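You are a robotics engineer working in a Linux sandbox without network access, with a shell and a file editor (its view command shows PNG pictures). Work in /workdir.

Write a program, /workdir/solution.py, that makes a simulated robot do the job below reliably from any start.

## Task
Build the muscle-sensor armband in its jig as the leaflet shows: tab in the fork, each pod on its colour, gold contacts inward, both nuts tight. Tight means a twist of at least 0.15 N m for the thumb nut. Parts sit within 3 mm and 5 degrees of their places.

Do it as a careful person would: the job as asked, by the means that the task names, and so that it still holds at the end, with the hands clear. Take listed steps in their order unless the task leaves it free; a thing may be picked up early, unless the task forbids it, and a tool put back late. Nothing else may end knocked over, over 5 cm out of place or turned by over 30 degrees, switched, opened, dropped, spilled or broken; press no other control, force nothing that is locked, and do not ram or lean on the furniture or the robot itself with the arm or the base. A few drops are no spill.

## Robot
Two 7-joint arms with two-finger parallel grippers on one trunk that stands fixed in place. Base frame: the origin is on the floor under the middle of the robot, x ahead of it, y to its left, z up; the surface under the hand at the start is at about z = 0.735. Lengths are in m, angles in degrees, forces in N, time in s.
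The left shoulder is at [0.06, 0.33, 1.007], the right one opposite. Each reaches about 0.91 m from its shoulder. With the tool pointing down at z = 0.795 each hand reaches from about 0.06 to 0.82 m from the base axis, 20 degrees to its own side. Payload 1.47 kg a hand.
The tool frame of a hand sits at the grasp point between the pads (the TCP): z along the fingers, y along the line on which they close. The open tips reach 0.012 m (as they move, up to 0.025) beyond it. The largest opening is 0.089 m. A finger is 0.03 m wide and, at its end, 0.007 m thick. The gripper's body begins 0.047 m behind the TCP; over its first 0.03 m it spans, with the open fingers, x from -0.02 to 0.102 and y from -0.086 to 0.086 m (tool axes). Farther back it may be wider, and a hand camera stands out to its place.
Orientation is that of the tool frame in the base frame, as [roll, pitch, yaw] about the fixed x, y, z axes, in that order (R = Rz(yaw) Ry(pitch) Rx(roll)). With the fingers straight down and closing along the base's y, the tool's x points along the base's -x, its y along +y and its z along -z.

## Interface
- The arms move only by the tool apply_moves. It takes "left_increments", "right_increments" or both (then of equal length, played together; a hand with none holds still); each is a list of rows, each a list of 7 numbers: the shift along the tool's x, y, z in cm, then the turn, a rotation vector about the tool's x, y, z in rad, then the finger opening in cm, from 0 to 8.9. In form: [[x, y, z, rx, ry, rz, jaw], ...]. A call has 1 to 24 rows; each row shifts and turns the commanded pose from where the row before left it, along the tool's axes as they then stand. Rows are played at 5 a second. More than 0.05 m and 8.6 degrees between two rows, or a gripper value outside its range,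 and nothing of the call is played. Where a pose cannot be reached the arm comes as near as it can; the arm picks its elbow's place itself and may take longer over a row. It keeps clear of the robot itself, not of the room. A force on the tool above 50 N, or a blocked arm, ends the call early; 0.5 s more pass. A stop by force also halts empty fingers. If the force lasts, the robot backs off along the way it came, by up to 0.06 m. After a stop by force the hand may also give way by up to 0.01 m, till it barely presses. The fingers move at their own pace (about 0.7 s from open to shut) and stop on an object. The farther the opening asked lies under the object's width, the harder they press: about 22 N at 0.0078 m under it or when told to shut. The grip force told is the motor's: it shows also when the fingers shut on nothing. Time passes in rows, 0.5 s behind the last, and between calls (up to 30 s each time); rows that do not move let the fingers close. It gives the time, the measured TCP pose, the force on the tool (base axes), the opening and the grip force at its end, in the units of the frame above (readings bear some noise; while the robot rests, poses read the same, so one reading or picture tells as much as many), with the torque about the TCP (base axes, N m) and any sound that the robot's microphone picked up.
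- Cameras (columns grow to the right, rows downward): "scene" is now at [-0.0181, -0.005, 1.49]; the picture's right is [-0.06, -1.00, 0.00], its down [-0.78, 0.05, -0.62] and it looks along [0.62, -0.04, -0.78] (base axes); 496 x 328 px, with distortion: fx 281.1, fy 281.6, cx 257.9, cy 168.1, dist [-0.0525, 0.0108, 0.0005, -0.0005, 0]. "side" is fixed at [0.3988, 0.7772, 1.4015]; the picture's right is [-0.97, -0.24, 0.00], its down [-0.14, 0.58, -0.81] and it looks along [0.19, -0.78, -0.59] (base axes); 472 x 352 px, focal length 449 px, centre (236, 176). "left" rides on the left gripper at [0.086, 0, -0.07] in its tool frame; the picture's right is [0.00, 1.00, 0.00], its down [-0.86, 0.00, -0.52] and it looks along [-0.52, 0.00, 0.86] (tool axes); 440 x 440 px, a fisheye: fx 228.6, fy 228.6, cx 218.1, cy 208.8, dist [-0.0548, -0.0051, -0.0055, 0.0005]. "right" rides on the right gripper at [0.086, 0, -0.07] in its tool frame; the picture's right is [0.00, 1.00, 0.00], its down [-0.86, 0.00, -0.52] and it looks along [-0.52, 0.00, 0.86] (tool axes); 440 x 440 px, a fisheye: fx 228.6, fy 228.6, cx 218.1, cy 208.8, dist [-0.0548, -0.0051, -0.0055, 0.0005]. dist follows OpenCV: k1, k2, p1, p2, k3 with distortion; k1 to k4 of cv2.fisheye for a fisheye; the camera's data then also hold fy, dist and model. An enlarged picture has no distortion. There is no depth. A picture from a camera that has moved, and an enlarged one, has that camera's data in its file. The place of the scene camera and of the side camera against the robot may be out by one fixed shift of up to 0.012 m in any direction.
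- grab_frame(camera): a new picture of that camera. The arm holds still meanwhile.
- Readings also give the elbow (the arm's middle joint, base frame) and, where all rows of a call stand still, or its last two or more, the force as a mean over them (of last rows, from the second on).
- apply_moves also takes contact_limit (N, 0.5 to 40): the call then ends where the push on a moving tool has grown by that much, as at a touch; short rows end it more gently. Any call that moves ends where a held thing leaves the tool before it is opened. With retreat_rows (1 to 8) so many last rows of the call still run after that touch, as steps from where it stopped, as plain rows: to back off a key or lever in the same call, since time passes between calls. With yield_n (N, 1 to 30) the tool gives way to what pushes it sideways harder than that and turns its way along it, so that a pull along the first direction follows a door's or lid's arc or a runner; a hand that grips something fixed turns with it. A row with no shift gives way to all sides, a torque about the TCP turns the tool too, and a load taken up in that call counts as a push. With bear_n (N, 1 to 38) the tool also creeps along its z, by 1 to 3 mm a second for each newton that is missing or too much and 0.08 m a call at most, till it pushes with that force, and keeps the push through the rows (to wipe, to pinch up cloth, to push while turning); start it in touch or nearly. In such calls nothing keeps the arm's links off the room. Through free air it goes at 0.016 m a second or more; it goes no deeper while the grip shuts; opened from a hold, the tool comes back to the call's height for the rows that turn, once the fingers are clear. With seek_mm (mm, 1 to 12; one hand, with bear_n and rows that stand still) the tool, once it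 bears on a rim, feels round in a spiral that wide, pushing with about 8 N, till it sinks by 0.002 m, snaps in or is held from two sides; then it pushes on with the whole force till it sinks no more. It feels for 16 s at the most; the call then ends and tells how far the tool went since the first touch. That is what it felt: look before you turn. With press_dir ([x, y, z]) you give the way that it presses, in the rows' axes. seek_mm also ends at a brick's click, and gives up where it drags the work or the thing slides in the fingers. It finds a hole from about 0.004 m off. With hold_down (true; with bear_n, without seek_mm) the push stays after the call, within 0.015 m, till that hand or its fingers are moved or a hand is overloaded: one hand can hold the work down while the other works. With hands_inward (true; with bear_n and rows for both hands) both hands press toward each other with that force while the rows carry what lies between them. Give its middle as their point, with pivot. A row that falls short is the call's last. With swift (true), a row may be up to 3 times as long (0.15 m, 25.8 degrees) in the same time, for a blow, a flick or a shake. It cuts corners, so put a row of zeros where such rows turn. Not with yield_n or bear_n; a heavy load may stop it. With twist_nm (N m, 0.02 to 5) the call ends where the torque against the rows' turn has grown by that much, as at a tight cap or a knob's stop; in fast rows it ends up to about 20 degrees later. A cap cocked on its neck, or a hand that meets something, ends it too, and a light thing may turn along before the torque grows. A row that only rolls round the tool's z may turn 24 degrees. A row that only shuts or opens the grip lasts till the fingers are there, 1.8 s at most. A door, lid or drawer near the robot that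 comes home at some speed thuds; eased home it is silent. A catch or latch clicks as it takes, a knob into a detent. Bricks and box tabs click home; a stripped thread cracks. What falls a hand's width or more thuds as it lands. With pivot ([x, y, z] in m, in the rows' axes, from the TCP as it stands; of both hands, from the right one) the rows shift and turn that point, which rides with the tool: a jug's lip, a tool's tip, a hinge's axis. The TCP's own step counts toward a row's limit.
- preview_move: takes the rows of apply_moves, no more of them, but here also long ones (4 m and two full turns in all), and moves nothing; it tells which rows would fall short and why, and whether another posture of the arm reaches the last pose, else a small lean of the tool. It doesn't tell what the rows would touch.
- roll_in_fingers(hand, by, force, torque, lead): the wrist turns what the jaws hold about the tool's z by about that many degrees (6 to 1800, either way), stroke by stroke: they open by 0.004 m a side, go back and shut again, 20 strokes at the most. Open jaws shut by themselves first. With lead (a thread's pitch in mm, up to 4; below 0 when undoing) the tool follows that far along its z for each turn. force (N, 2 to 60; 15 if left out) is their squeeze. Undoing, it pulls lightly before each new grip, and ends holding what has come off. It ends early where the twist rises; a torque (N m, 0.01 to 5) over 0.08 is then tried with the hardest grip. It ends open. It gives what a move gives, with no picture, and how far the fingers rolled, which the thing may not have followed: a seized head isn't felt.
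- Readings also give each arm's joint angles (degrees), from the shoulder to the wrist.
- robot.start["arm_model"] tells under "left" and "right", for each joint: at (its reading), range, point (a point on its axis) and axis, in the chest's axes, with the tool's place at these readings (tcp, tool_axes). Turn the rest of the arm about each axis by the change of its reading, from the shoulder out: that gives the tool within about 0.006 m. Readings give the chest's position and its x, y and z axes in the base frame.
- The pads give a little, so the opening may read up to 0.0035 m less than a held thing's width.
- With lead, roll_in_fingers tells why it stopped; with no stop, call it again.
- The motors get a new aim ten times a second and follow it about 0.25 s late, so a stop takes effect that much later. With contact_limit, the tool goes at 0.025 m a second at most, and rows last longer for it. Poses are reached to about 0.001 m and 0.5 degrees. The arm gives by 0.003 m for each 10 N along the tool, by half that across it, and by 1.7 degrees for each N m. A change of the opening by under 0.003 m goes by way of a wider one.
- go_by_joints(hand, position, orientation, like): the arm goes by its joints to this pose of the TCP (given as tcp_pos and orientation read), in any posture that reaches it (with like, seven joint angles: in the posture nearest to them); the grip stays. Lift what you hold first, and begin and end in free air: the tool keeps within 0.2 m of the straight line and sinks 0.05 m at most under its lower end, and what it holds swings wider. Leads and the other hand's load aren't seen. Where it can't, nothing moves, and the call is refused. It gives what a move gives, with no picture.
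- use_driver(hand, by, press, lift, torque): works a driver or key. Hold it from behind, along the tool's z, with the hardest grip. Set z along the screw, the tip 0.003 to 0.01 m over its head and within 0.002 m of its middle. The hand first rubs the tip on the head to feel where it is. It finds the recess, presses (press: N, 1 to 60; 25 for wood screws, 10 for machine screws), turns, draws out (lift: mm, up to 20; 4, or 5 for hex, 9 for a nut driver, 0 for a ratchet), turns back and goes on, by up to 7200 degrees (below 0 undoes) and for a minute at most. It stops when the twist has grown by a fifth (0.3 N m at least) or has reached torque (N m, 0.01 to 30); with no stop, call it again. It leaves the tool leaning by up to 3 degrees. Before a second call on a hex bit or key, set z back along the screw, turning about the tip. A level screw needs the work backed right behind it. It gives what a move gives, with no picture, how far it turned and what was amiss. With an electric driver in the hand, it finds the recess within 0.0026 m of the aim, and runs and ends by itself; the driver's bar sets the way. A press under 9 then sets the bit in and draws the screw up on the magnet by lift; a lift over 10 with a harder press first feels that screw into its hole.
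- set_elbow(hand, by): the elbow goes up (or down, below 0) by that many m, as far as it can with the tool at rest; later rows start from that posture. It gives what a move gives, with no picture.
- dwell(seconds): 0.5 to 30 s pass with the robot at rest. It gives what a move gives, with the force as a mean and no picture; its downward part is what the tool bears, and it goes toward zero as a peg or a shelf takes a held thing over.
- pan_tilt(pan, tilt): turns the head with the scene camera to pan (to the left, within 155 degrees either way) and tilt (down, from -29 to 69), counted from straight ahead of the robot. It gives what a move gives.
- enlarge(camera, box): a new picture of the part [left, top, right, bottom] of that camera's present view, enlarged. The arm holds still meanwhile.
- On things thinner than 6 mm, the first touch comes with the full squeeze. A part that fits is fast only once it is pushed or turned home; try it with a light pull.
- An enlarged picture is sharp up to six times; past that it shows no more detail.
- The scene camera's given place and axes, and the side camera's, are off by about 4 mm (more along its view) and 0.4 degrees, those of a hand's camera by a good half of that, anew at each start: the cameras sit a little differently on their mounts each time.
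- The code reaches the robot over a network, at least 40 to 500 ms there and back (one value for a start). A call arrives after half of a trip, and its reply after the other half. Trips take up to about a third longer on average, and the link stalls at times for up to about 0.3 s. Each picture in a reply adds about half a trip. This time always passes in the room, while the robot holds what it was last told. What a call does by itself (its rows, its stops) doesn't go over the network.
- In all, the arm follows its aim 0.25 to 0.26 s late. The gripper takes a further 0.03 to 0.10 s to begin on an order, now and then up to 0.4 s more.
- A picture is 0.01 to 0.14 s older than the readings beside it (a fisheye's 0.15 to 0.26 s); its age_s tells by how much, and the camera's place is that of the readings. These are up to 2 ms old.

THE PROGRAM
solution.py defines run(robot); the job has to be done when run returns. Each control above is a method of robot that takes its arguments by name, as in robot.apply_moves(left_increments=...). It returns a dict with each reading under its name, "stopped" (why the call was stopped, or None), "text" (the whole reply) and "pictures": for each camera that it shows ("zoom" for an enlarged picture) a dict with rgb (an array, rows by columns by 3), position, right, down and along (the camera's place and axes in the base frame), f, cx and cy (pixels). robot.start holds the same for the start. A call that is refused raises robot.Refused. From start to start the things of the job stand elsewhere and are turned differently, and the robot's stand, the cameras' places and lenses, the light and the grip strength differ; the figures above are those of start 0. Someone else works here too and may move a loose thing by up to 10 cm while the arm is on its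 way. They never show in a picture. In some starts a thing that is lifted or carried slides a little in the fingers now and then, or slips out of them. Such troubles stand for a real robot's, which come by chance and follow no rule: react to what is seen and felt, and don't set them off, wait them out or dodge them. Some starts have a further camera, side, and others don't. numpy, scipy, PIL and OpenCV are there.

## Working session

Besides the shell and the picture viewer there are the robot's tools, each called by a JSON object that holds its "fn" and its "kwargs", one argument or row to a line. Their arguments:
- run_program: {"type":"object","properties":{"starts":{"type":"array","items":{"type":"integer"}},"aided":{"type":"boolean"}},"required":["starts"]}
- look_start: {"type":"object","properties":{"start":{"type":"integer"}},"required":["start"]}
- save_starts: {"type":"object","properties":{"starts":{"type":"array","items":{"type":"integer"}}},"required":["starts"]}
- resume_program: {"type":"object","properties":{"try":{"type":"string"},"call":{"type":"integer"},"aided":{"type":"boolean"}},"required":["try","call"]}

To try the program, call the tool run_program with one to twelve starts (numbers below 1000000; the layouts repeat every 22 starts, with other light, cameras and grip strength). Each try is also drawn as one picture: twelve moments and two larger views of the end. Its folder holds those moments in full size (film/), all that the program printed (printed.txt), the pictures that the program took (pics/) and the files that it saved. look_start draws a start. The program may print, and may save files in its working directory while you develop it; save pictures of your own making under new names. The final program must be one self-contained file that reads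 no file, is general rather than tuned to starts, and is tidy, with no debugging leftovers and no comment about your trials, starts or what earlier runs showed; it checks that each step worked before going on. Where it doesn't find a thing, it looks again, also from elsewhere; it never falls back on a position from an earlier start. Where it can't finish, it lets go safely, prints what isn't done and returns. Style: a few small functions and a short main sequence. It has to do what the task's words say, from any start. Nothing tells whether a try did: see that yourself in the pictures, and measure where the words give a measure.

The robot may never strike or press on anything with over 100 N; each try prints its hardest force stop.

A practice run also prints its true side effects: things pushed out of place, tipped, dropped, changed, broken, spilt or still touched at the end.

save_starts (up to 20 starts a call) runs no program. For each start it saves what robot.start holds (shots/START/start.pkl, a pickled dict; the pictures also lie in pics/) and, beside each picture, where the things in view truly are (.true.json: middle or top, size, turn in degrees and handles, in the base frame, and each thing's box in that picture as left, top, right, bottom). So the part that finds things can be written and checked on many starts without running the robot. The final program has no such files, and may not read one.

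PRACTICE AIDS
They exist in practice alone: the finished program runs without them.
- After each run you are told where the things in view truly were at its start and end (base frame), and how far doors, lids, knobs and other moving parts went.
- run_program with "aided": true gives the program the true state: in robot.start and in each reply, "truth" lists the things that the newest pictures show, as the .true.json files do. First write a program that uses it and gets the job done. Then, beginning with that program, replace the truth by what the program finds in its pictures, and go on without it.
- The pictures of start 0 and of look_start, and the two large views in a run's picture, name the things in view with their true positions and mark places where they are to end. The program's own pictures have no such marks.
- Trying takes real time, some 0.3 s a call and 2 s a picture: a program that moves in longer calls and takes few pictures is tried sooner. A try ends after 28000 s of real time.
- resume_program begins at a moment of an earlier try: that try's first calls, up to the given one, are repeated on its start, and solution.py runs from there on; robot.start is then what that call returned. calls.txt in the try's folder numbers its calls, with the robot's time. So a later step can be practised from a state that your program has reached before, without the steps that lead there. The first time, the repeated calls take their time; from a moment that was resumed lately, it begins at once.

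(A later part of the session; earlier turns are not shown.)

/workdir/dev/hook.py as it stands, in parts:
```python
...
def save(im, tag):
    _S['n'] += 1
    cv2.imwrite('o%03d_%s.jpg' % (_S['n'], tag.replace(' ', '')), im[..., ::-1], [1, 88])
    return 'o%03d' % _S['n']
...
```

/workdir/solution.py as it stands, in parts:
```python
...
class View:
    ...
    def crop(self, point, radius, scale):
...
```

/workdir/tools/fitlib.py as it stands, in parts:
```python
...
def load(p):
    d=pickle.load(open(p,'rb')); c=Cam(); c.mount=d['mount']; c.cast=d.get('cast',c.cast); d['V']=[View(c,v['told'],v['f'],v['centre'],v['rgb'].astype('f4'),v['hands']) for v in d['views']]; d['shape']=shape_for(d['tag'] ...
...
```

{"fn": "run_program", "kwargs": {
  "starts": [44,45,46,47,53,56,58,76,77,82,48,49],
  "aided": false
}}

```text
start 44: the program ran to its end; ended at 1447 s after 695 calls; force stops 0; side effects: none; picture: runs/031_start44/film.png
truly, at the start (base frame, m): pod ring middle [0.562, 0.164, 0.768], turned 164.0 degrees; top ring middle [0.479, -0.154, 0.74], turned -2.0 degrees; sensor pod middle [0.829, 0.368, 0.762], turned 0.0 degrees; sensor pod middle [0.586, -0.197, 0.762], turned -79.0 degrees; sensor pod middle [0.725, 0.031, 0.77], turned -23.0 degrees; sensor pod middle [0.697, 0.247, 0.762], turned 6.0 degrees; sensor pod middle [0.482, 0.004, 0.762], turned 127.0 degrees; sensor pod middle [0.605, -0.01, 0.77], turned 122.0 degrees; sensor pod middle [0.679, 0.351, 0.762], turned 114.0 degrees; sensor pod middle [0.533, -0.028, 0.762], turned -73.0 degrees; thumb nut middle [0.668, -0.151, 0.742], turned -87.0 degrees; thumb nut middle [0.517, -0.354, 0.742], turned 28.0 degrees
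truly, at the end (base frame, m): pod ring middle [0.647, 0.0, 0.776], turned -90.0 degrees; top ring middle [0.655, 0.0, 0.794], turned -90.0 degrees; sensor pod middle [0.686, -0.042, 0.771], turned 36.0 degrees; sensor pod middle [0.705, -0.016, 0.771], turned 72.0 degrees; sensor pod middle [0.705, 0.016, 0.771], turned 108.0 degrees; sensor pod middle [0.686, 0.042, 0.771], turned 144.0 degrees; sensor pod middle [0.625, 0.042, 0.771], turned -144.0 degrees; sensor pod middle [0.606, 0.016, 0.771], turned -108.0 degrees; sensor pod middle [0.606, -0.016, 0.771], turned -72.0 degrees; sensor pod middle [0.625, -0.042, 0.771], turned -36.0 degrees; thumb nut middle [0.656, -0.053, 0.806], turned -136.0 degrees; thumb nut middle [0.655, 0.053, 0.806], turned -8.0 degrees
The armband is built.

start 45: the program ran to its end; ended at 1726 s after 857 calls; force stops 0; side effects: none; picture: runs/031_start45/film.png
truly, at the start (base frame, m): pod ring middle [0.66, 0.335, 0.768], turned 59.0 degrees; top ring middle [0.723, -0.279, 0.74], turned 141.0 degrees; sensor pod middle [0.717, -0.054, 0.762], turned -149.0 degrees; sensor pod middle [0.419, -0.125, 0.762], turned 43.0 degrees; sensor pod middle [0.641, 0.156, 0.77], turned -2.0 degrees; sensor pod middle [0.804, 0.021, 0.762], turned -35.0 degrees; sensor pod middle [0.526, 0.009, 0.762], turned 75.0 degrees; sensor pod middle [0.688, 0.054, 0.77], turned -116.0 degrees; sensor pod middle [0.571, 0.142, 0.762], turned 102.0 degrees; sensor pod middle [0.544, -0.103, 0.762], turned 57.0 degrees; thumb nut middle [0.517, 0.056, 0.742], turned -177.0 degrees; thumb nut middle [0.574, 0.054, 0.742], turned 59.0 degrees
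truly, at the end (base frame, m): pod ring middle [0.697, 0.1, 0.776], turned -90.0 degrees; top ring middle [0.705, 0.101, 0.794], turned 90.0 degrees; sensor pod middle [0.736, 0.058, 0.771], turned 36.0 degrees; sensor pod middle [0.755, 0.085, 0.771], turned 72.0 degrees; sensor pod middle [0.755, 0.117, 0.771], turned 108.0 degrees; sensor pod middle [0.736, 0.143, 0.771], turned 144.0 degrees; sensor pod middle [0.674, 0.142, 0.771], turned -144.0 degrees; sensor pod middle [0.655, 0.116, 0.771], turned -108.0 degrees; sensor pod middle [0.655, 0.084, 0.771], turned -72.0 degrees; sensor pod middle [0.674, 0.058, 0.771], turned -36.0 degrees; thumb nut middle [0.705, 0.047, 0.806], turned 132.0 degrees; thumb nut middle [0.705, 0.153, 0.806], turned 14.0 degrees
A step failed: the yellow pod is not in the fingers.
A step failed: the yellow pod is not in the fingers.
A step failed: the orange pod is not in the fingers.
A step failed: the left arm was stopped on its way.
The armband is built.

start 46: the program ran to its end; ended at 1352 s after 675 calls; force stops 0; side effects: none; picture: runs/031_start46/film.png
truly, at the start (base frame, m): pod ring middle [0.595, 0.452, 0.768], turned -37.0 degrees; top ring middle [0.461, 0.123, 0.74], turned -136.0 degrees; sensor pod middle [0.626, 0.321, 0.762], turned 153.0 degrees; sensor pod middle [0.653, -0.074, 0.762], turned -141.0 degrees; sensor pod middle [0.821, -0.044, 0.762], turned 138.0 degrees; sensor pod middle [0.626, 0.177, 0.77], turned 80.0 degrees; sensor pod middle [0.476, -0.022, 0.762], turned -2.0 degrees; sensor pod middle [0.889, 0.475, 0.762], turned 151.0 degrees; sensor pod middle [0.762, 0.546, 0.762], turned 41.0 degrees; sensor pod middle [0.704, 0.164, 0.77], turned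 -141.0 degrees; thumb nut middle [0.474, -0.082, 0.742], turned 157.0 degrees; thumb nut middle [0.665, -0.185, 0.742], turned 132.0 degrees
truly, at the end (base frame, m): pod ring middle [0.647, 0.2, 0.776], turned -90.0 degrees; top ring middle [0.655, 0.2, 0.794], turned -90.0 degrees; sensor pod middle [0.686, 0.158, 0.771], turned 36.0 degrees; sensor pod middle [0.705, 0.184, 0.771], turned 72.0 degrees; sensor pod middle [0.704, 0.216, 0.771], turned 108.0 degrees; sensor pod middle [0.685, 0.243, 0.771], turned 144.0 degrees; sensor pod middle [0.624, 0.242, 0.771], turned -144.0 degrees; sensor pod middle [0.605, 0.216, 0.771], turned -108.0 degrees; sensor pod middle [0.605, 0.184, 0.771], turned -72.0 degrees; sensor pod middle [0.625, 0.158, 0.771], turned -36.0 degrees; thumb nut middle [0.655, 0.147, 0.806], turned 107.0 degrees; thumb nut middle [0.654, 0.253, 0.806], turned 99.0 degrees
A step failed: the black pod is not in the fingers.
The armband is built.

start 47: the program ran to its end; ended at 1341 s after 644 calls; force stops 0; side effects: none; picture: runs/031_start47/film.png
truly, at the start (base frame, m): pod ring middle [0.609, 0.295, 0.768], turned 0.0 degrees; top ring middle [0.496, -0.122, 0.74], turned -90.0 degrees; sensor pod middle [0.774, 0.125, 0.762], turned 78.0 degrees; sensor pod middle [0.638, -0.3, 0.762], turned -44.0 degrees; sensor pod middle [0.732, 0.069, 0.77], turned 17.0 degrees; sensor pod middle [0.567, 0.484, 0.762], turned -142.0 degrees; sensor pod middle [0.434, -0.006, 0.762], turned -71.0 degrees; sensor pod middle [0.496, 0.3, 0.762], turned 28.0 degrees; sensor pod middle [0.578, 0.033, 0.77], turned 158.0 degrees; sensor pod middle [0.471, 0.043, 0.762], turned -98.0 degrees; thumb nut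 middle [0.605, -0.061, 0.742], turned -54.0 degrees; thumb nut middle [0.77, -0.248, 0.742], turned 73.0 degrees; headphones middle [0.905, -0.44, 0.772], turned -80.0 degrees; insulating tape middle [0.955, -0.3, 0.744], turned -90.0 degrees; leaflet middle [0.91, 0.099, 0.868], turned -90.0 degrees
truly, at the end (base frame, m): pod ring middle [0.647, 0.101, 0.776], turned -89.0 degrees; top ring middle [0.655, 0.101, 0.794], turned -89.0 degrees; sensor pod middle [0.686, 0.059, 0.771], turned 37.0 degrees; sensor pod middle [0.705, 0.085, 0.771], turned 73.0 degrees; sensor pod middle [0.705, 0.117, 0.771], turned 109.0 degrees; sensor pod middle [0.685, 0.143, 0.771], turned 145.0 degrees; sensor pod middle [0.624, 0.143, 0.771], turned -143.0 degrees; sensor pod middle [0.605, 0.116, 0.771], turned -107.0 degrees; sensor pod middle [0.606, 0.084, 0.771], turned -72.0 degrees; sensor pod middle [0.625, 0.058, 0.771], turned -35.0 degrees; thumb nut middle [0.656, 0.048, 0.806], turned -109.0 degrees; thumb nut middle [0.655, 0.154, 0.806], turned 31.0 degrees
A step failed: the second nut is not in the fingers.
The armband is built.

start 53: the program ran to its end; ended at 1341 s after 577 calls; force stops 0; side effects: none; picture: runs/031_start53/film.png
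truly, at the start (base frame, m): pod ring middle [0.618, 0.226, 0.768], turned -79.0 degrees; top ring middle [0.637, -0.202, 0.74], turned -99.0 degrees; sensor pod middle [0.693, -0.045, 0.77], turned 63.0 degrees; sensor pod middle [0.676, -0.229, 0.772], turned 62.0 degrees; sensor pod middle [0.887, -0.294, 0.762], turned -152.0 degrees; sensor pod middle [0.51, 0.094, 0.762], turned 146.0 degrees; sensor pod middle [0.654, 0.009, 0.77], turned -68.0 degrees; sensor pod middle [0.5, 0.148, 0.762], turned -21.0 degrees; sensor pod middle [0.652, 0.384, 0.762], turned -45.0 degrees; sensor pod middle [0.41, -0.204, 0.762], turned 169.0 degrees; thumb nut middle [0.505, -0.033, 0.742], turned 57.0 degrees; thumb nut middle [0.513, -0.25, 0.742], turned -143.0 degrees; leaflet middle [0.898, 0.035, 0.868], turned -89.0 degrees; power bank middle [0.935, 0.35, 0.743], turned -82.0 degrees
truly, at the end (base frame, m): pod ring middle [0.647, 0.0, 0.776], turned -90.0 degrees; top ring middle [0.655, 0.0, 0.794], turned -90.0 degrees; sensor pod middle [0.686, -0.042, 0.771], turned 36.0 degrees; sensor pod middle [0.705, -0.016, 0.771], turned 72.0 degrees; sensor pod middle [0.705, 0.016, 0.771], turned 108.0 degrees; sensor pod middle [0.686, 0.042, 0.771], turned 144.0 degrees; sensor pod middle [0.624, 0.042, 0.771], turned -144.0 degrees; sensor pod middle [0.606, 0.016, 0.771], turned -108.0 degrees; sensor pod middle [0.605, -0.016, 0.771], turned -72.0 degrees; sensor pod middle [0.624, -0.042, 0.771], turned -36.0 degrees; thumb nut middle [0.655, -0.053, 0.806], turned 26.0 degrees; thumb nut middle [0.655, 0.053, 0.806], turned 167.0 degrees
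The armband is built.

start 56: the program ran to its end; ended at 1434 s after 709 calls; force stops 0; side effects: none; picture: runs/031_start56/film.png
truly, at the start (base frame, m): pod ring middle [0.425, 0.136, 0.768], turned -48.0 degrees; top ring middle [0.569, -0.09, 0.74], turned -99.0 degrees; sensor pod middle [0.664, 0.144, 0.77], turned -18.0 degrees; sensor pod middle [0.578, -0.209, 0.762], turned 32.0 degrees; sensor pod middle [0.549, -0.078, 0.743], turned -26.0 degrees; sensor pod middle [0.787, 0.173, 0.762], turned -21.0 degrees; sensor pod middle [0.775, 0.125, 0.762], turned -128.0 degrees; sensor pod middle [0.662, 0.073, 0.77], turned -135.0 degrees; sensor pod middle [0.628, -0.021, 0.743], turned -143.0 degrees; sensor pod middle [0.653, -0.206, 0.762], turned -72.0 degrees; thumb nut middle [0.707, -0.103, 0.742], turned 78.0 degrees; thumb nut middle [0.878, -0.184, 0.742], turned -179.0 degrees
truly, at the end (base frame, m): pod ring middle [0.647, 0.1, 0.776], turned -90.0 degrees; top ring middle [0.654, 0.1, 0.794], turned -90.0 degrees; sensor pod middle [0.685, 0.058, 0.771], turned 36.0 degrees; sensor pod middle [0.704, 0.084, 0.771], turned 72.0 degrees; sensor pod middle [0.704, 0.117, 0.771], turned 108.0 degrees; sensor pod middle [0.685, 0.142, 0.771], turned 144.0 degrees; sensor pod middle [0.624, 0.142, 0.771], turned -144.0 degrees; sensor pod middle [0.605, 0.116, 0.771], turned -108.0 degrees; sensor pod middle [0.605, 0.084, 0.771], turned -72.0 degrees; sensor pod middle [0.624, 0.058, 0.771], turned -36.0 degrees; thumb nut middle [0.655, 0.047, 0.806], turned 59.0 degrees; thumb nut middle [0.654, 0.153, 0.806], turned 132.0 degrees
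The armband is built.

start 58: the program ran to its end; ended at 1445 s after 703 calls; force stops 0; side effects: none; picture: runs/031_start58/film.png
truly, at the start (base frame, m): pod ring middle [0.616, 0.242, 0.768], turned -7.0 degrees; top ring middle [0.517, -0.105, 0.74], turned -105.0 degrees; sensor pod middle [0.632, 0.095, 0.77], turned -88.0 degrees; sensor pod middle [0.668, -0.132, 0.762], turned 135.0 degrees; sensor pod middle [0.498, 0.048, 0.762], turned 148.0 degrees; sensor pod middle [0.775, 0.167, 0.762], turned 52.0 degrees; sensor pod middle [0.693, -0.056, 0.744], turned -114.0 degrees; sensor pod middle [0.689, 0.376, 0.762], turned 76.0 degrees; sensor pod middle [0.693, 0.061, 0.77], turned 15.0 degrees; sensor pod middle [0.485, -0.283, 0.762], turned -35.0 degrees; thumb nut middle [0.81, -0.237, 0.742], turned -126.0 degrees; thumb nut middle [0.704, -0.223, 0.742], turned -39.0 degrees
truly, at the end (base frame, m): pod ring middle [0.647, 0.05, 0.776], turned -90.0 degrees; top ring middle [0.655, 0.051, 0.794], turned -90.0 degrees; sensor pod middle [0.686, 0.008, 0.771], turned 36.0 degrees; sensor pod middle [0.705, 0.034, 0.771], turned 72.0 degrees; sensor pod middle [0.704, 0.067, 0.771], turned 108.0 degrees; sensor pod middle [0.685, 0.093, 0.771], turned 144.0 degrees; sensor pod middle [0.624, 0.092, 0.771], turned -143.0 degrees; sensor pod middle [0.605, 0.066, 0.771], turned -108.0 degrees; sensor pod middle [0.605, 0.034, 0.771], turned -71.0 degrees; sensor pod middle [0.625, 0.008, 0.771], turned -36.0 degrees; thumb nut middle [0.655, -0.003, 0.806], turned -168.0 degrees; thumb nut middle [0.655, 0.103, 0.806], turned -87.0 degrees
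The armband is built.

start 76: the program ran to its end; ended at 1302 s after 587 calls; force stops 0; side effects: none; picture: runs/031_start76/film.png
truly, at the start (base frame, m): pod ring middle [0.5, 0.27, 0.768], turned -90.0 degrees; top ring middle [0.53, -0.154, 0.74], turned 21.0 degrees; sensor pod middle [0.588, 0.073, 0.77], turned -67.0 degrees; sensor pod middle [0.484, 0.014, 0.762], turned -121.0 degrees; sensor pod middle [0.627, 0.22, 0.762], turned 140.0 degrees; sensor pod middle [0.647, 0.286, 0.762], turned 63.0 degrees; sensor pod middle [0.636, -0.291, 0.762], turned 176.0 degrees; sensor pod middle [0.632, 0.473, 0.762], turned 147.0 degrees; sensor pod middle [0.828, 0.422, 0.762], turned 63.0 degrees; sensor pod middle [0.707, 0.176, 0.77], turned -165.0 degrees; thumb nut middle [0.658, -0.047, 0.742], turned -161.0 degrees; thumb nut middle [0.78, -0.151, 0.742], turned -2.0 degrees
truly, at the end (base frame, m): pod ring middle [0.648, 0.1, 0.776], turned -90.0 degrees; top ring middle [0.655, 0.1, 0.794], turned 91.0 degrees; sensor pod middle [0.686, 0.058, 0.771], turned 36.0 degrees; sensor pod middle [0.705, 0.084, 0.771], turned 72.0 degrees; sensor pod middle [0.705, 0.116, 0.771], turned 108.0 degrees; sensor pod middle [0.686, 0.143, 0.771], turned 145.0 degrees; sensor pod middle [0.624, 0.142, 0.771], turned -144.0 degrees; sensor pod middle [0.606, 0.116, 0.771], turned -107.0 degrees; sensor pod middle [0.606, 0.084, 0.771], turned -72.0 degrees; sensor pod middle [0.625, 0.058, 0.771], turned -35.0 degrees; thumb nut middle [0.656, 0.047, 0.806], turned 142.0 degrees; thumb nut middle [0.655, 0.153, 0.806], turned -38.0 degrees
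The armband is built.

start 77: the program ran to its end; ended at 1471 s after 732 calls; force stops 0; side effects: none; picture: runs/031_start77/film.png
truly, at the start (base frame, m): pod ring middle [0.539, 0.348, 0.768], turned 121.0 degrees; top ring middle [0.669, -0.019, 0.74], turned 155.0 degrees; sensor pod middle [0.847, 0.444, 0.748], turned -123.0 degrees; sensor pod middle [0.714, 0.24, 0.77], turned -39.0 degrees; sensor pod middle [0.536, 0.129, 0.762], turned -139.0 degrees; sensor pod middle [0.655, 0.486, 0.762], turned 169.0 degrees; sensor pod middle [0.694, 0.104, 0.762], turned 147.0 degrees; sensor pod middle [0.685, 0.394, 0.762], turned -72.0 degrees; sensor pod middle [0.89, 0.492, 0.743], turned -116.0 degrees; sensor pod middle [0.451, -0.081, 0.762], turned -24.0 degrees; thumb nut middle [0.784, -0.158, 0.742], turned 171.0 degrees; thumb nut middle [0.563, 0.201, 0.742], turned -110.0 degrees
truly, at the end (base frame, m): pod ring middle [0.697, 0.201, 0.776], turned -89.0 degrees; top ring middle [0.705, 0.201, 0.794], turned 91.0 degrees; sensor pod middle [0.736, 0.159, 0.771], turned 37.0 degrees; sensor pod middle [0.754, 0.185, 0.771], turned 73.0 degrees; sensor pod middle [0.754, 0.218, 0.771], turned 109.0 degrees; sensor pod middle [0.735, 0.243, 0.771], turned 145.0 degrees; sensor pod middle [0.673, 0.243, 0.771], turned -144.0 degrees; sensor pod middle [0.655, 0.217, 0.771], turned -107.0 degrees; sensor pod middle [0.655, 0.184, 0.771], turned -71.0 degrees; sensor pod middle [0.674, 0.158, 0.771], turned -35.0 degrees; thumb nut middle [0.705, 0.148, 0.806], turned 149.0 degrees; thumb nut middle [0.704, 0.254, 0.806], turned -144.0 degrees
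The armband is built.

start 82: the program ran to its end; ended at 1296 s after 594 calls; force stops 0; side effects: none; picture: runs/031_start82/film.png
truly, at the start (base frame, m): pod ring middle [0.616, 0.244, 0.768], turned -55.0 degrees; top ring middle [0.5, -0.002, 0.74], turned -170.0 degrees; sensor pod middle [0.698, 0.08, 0.77], turned -179.0 degrees; sensor pod middle [0.602, -0.145, 0.762], turned -79.0 degrees; sensor pod middle [0.829, 0.008, 0.762], turned -167.0 degrees; sensor pod middle [0.716, 0.379, 0.762], turned -109.0 degrees; sensor pod middle [0.458, -0.226, 0.762], turned -107.0 degrees; sensor pod middle [0.667, -0.092, 0.762], turned 135.0 degrees; sensor pod middle [0.73, 0.489, 0.762], turned 161.0 degrees; sensor pod middle [0.704, -0.219, 0.762], turned -4.0 degrees; thumb nut middle [0.63, -0.199, 0.742], turned -139.0 degrees; thumb nut middle [0.726, -0.179, 0.742], turned 19.0 degrees; headphones middle [0.955, -0.49, 0.772], turned -80.0 degrees
truly, at the end (base frame, m): pod ring middle [0.697, 0.05, 0.776], turned -90.0 degrees; top ring middle [0.705, 0.05, 0.794], turned 90.0 degrees; sensor pod middle [0.736, 0.008, 0.771], turned 36.0 degrees; sensor pod middle [0.754, 0.034, 0.771], turned 72.0 degrees; sensor pod middle [0.754, 0.066, 0.771], turned 108.0 degrees; sensor pod middle [0.735, 0.092, 0.771], turned 144.0 degrees; sensor pod middle [0.674, 0.092, 0.771], turned -144.0 degrees; sensor pod middle [0.655, 0.066, 0.771], turned -108.0 degrees; sensor pod middle [0.655, 0.034, 0.771], turned -72.0 degrees; sensor pod middle [0.674, 0.008, 0.771], turned -36.0 degrees; thumb nut middle [0.705, 0.103, 0.806], turned 162.0 degrees; thumb nut middle [0.705, -0.003, 0.806], turned -32.0 degrees
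The armband is built.

start 48: the program ran to its end; ended at 1312 s after 626 calls; force stops 0; side effects: none; picture: runs/031_start48/film.png
truly, at the start (base frame, m): pod ring middle [0.623, 0.282, 0.768], turned -69.0 degrees; top ring middle [0.641, -0.061, 0.74], turned -153.0 degrees; sensor pod middle [0.766, 0.001, 0.762], turned -124.0 degrees; sensor pod middle [0.632, -0.291, 0.762], turned -75.0 degrees; sensor pod middle [0.561, 0.069, 0.77], turned -147.0 degrees; sensor pod middle [0.704, 0.494, 0.762], turned -147.0 degrees; sensor pod middle [0.472, -0.255, 0.762], turned 42.0 degrees; sensor pod middle [0.5, 0.203, 0.762], turned -113.0 degrees; sensor pod middle [0.691, 0.103, 0.77], turned 126.0 degrees; sensor pod middle [0.606, -0.353, 0.762], turned -37.0 degrees; thumb nut middle [0.813, -0.261, 0.742], turned 151.0 degrees; thumb nut middle [0.474, -0.123, 0.742], turned 140.0 degrees
truly, at the end (base frame, m): pod ring middle [0.647, 0.1, 0.776], turned -90.0 degrees; top ring middle [0.655, 0.101, 0.794], turned -90.0 degrees; sensor pod middle [0.686, 0.059, 0.771], turned 36.0 degrees; sensor pod middle [0.705, 0.085, 0.771], turned 72.0 degrees; sensor pod middle [0.705, 0.117, 0.771], turned 108.0 degrees; sensor pod middle [0.685, 0.143, 0.771], turned 144.0 degrees; sensor pod middle [0.624, 0.143, 0.771], turned -144.0 degrees; sensor pod middle [0.605, 0.116, 0.771], turned -108.0 degrees; sensor pod middle [0.606, 0.084, 0.771], turned -72.0 degrees; sensor pod middle [0.625, 0.058, 0.771], turned -35.0 degrees; thumb nut middle [0.656, 0.048, 0.806], turned 124.0 degrees; thumb nut middle [0.655, 0.154, 0.806], turned 105.0 degrees
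The armband is built.

start 49: the program ran to its end; ended at 1347 s after 617 calls; force stops 0; side effects: none; picture: runs/031_start49/film.png
truly, at the start (base frame, m): pod ring middle [0.598, 0.265, 0.768], turned 82.0 degrees; top ring middle [0.636, -0.261, 0.74], turned -169.0 degrees; sensor pod middle [0.56, 0.149, 0.77], turned -178.0 degrees; sensor pod middle [0.441, -0.27, 0.762], turned 45.0 degrees; sensor pod middle [0.524, -0.122, 0.762], turned -105.0 degrees; sensor pod middle [0.813, 0.382, 0.762], turned 172.0 degrees; sensor pod middle [0.701, 0.152, 0.77], turned 143.0 degrees; sensor pod middle [0.576, -0.014, 0.762], turned 36.0 degrees; sensor pod middle [0.744, 0.202, 0.762], turned 167.0 degrees; sensor pod middle [0.706, 0.048, 0.751], turned 103.0 degrees; thumb nut middle [0.505, 0.088, 0.742], turned 123.0 degrees; thumb nut middle [0.667, -0.148, 0.742], turned 77.0 degrees
truly, at the end (base frame, m): pod ring middle [0.647, 0.1, 0.776], turned -90.0 degrees; top ring middle [0.655, 0.1, 0.794], turned 90.0 degrees; sensor pod middle [0.686, 0.058, 0.771], turned 36.0 degrees; sensor pod middle [0.705, 0.084, 0.771], turned 72.0 degrees; sensor pod middle [0.705, 0.116, 0.771], turned 108.0 degrees; sensor pod middle [0.686, 0.142, 0.771], turned 144.0 degrees; sensor pod middle [0.624, 0.142, 0.771], turned -144.0 degrees; sensor pod middle [0.605, 0.116, 0.771], turned -108.0 degrees; sensor pod middle [0.605, 0.083, 0.771], turned -72.0 degrees; sensor pod middle [0.625, 0.057, 0.771], turned -36.0 degrees; thumb nut middle [0.655, 0.153, 0.806], turned 72.0 degrees; thumb nut middle [0.655, 0.047, 0.806], turned 31.0 degrees
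The armband is built.
```

```bash
cd /workdir && md5sum solution.py runs/031_start49/solution.py && python - <<'E'
import glob,json,os,numpy as np,cv2
from PIL import Image
jig={44:(.655,0),45:(.705,.1),46:(.655,.2),47:(.655,.1),53:(.655,0),56:(.655,.1),58:(.655,.05),76:(.655,.1),77:(.705,.2),82:(.705,.05),48:(.655,.1),49:(.655,.1)}
tiles=[]
for s,xy in jig.items():
    fs=sorted(glob.glob(f'runs/031_start{s}/pics/*_zoom.json'),key=lambda f:int(os.path.basename(f).split('_')[0]))
    c=[]
    for f in fs[::-1]:
        d=json.load(open(f))
        if d['position'][2]<1.3: continue
        v=np.array([*xy,.775])-d['position']; z=v@d['along']; u=np.array([d['cx']+d['f']*v@d['right']/z,d['cy']+d['f']*v@d['down']/z]); r=d['f']*.085/z
        im=Image.open(f[:-4]+'png'); c.append((min(*(u-r),*(np.array(im.size)-u-r)),f,u,r))
        if len(c)==6: break
    _,f,u,r=max(c,key=lambda t:t[0])
    a=np.array(Image.open(f[:-4]+'png').convert('RGB').crop((*(u-r).astype(int),*(u+r).astype(int))).resize((320,320),Image.BICUBIC))
    a=(255*(a/255)**.7).astype('u1'); cv2.putText(a,str(s),(4,22),0,.8,(255,255,255),2); tiles.append(a)
Image.fromarray(np.vstack([np.hstack(tiles[i:i+4]) for i in (0,4,8)])).save('/tmp/final_colours.png')
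E
for s in 44 45 46 47 53 56 58 76 77 82 48 49; do echo -n "$s:$(grep -c roll_in runs/031_start$s/calls.txt) "; done
```

```text
be12808f3b183439a59d839e1357ac8d  solution.py
be12808f3b183439a59d839e1357ac8d  runs/031_start49/solution.py
44:6 45:5 46:6 47:6 53:6 56:6 58:6 76:6 77:6 82:6 48:6 49:6 
```

View /tmp/final_colours.png

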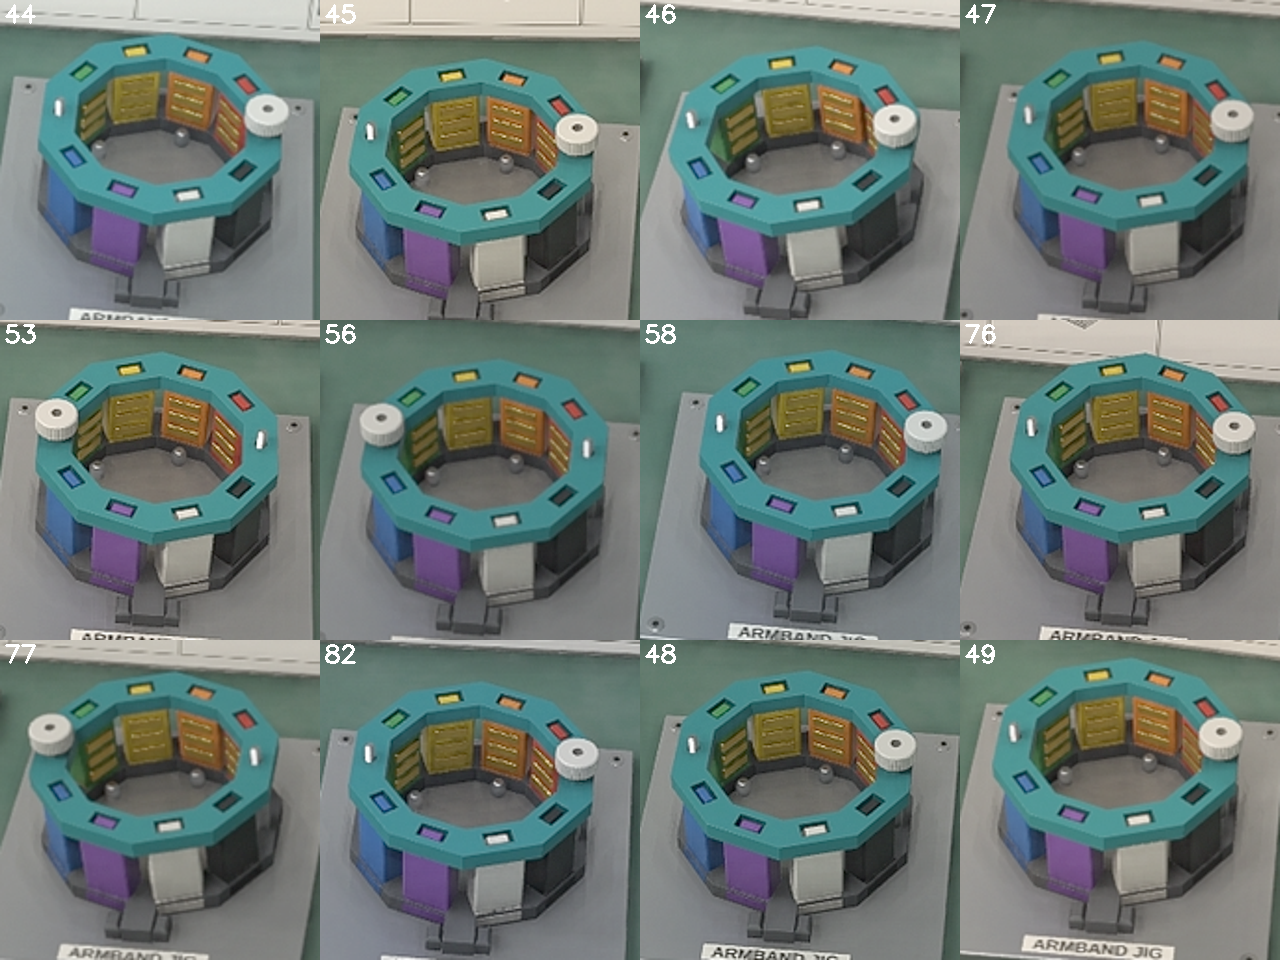

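View /workdir/runs/031_start45/film.png

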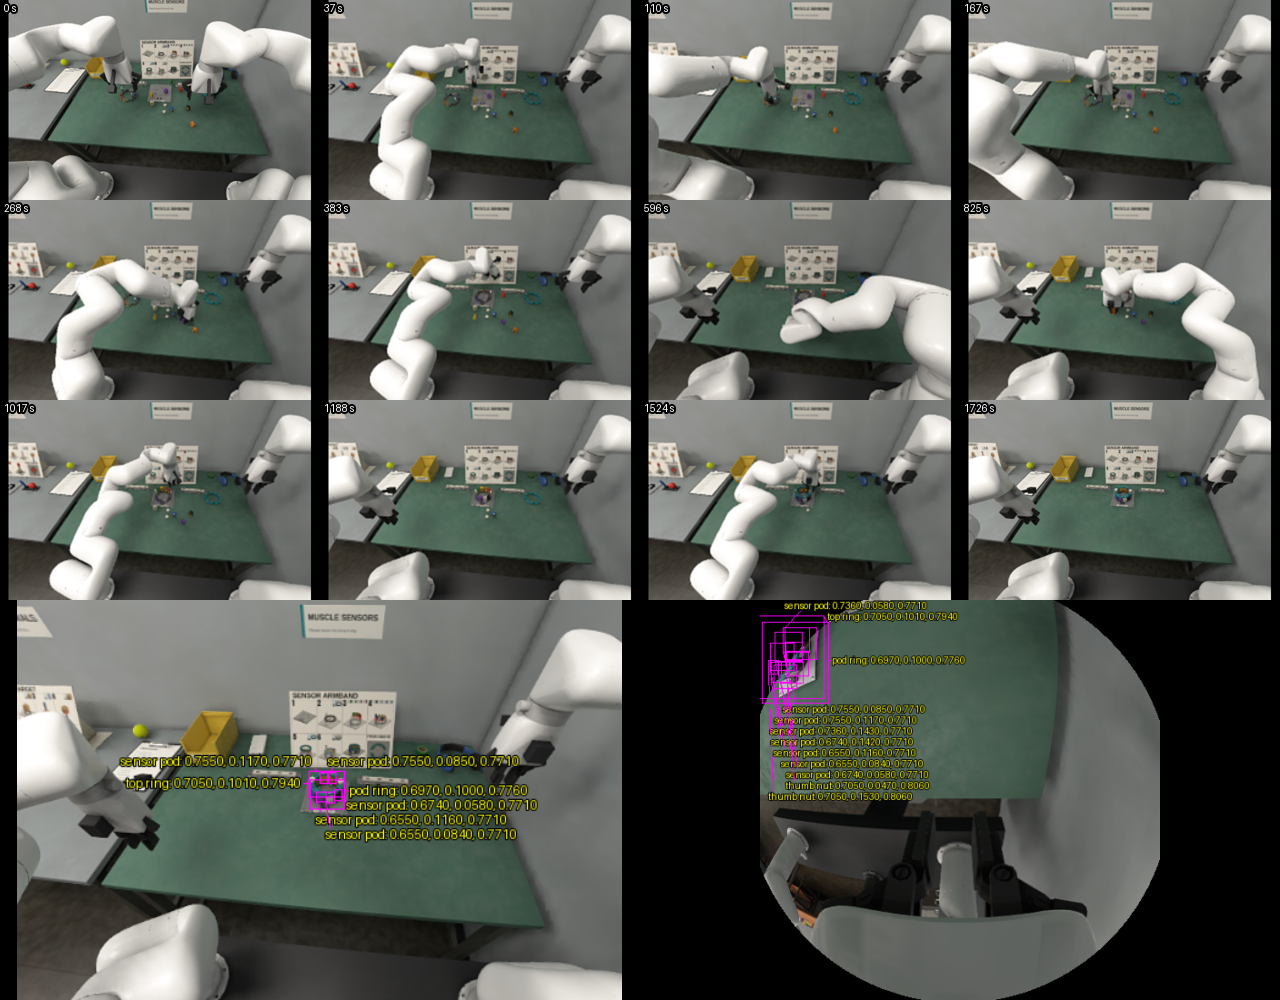

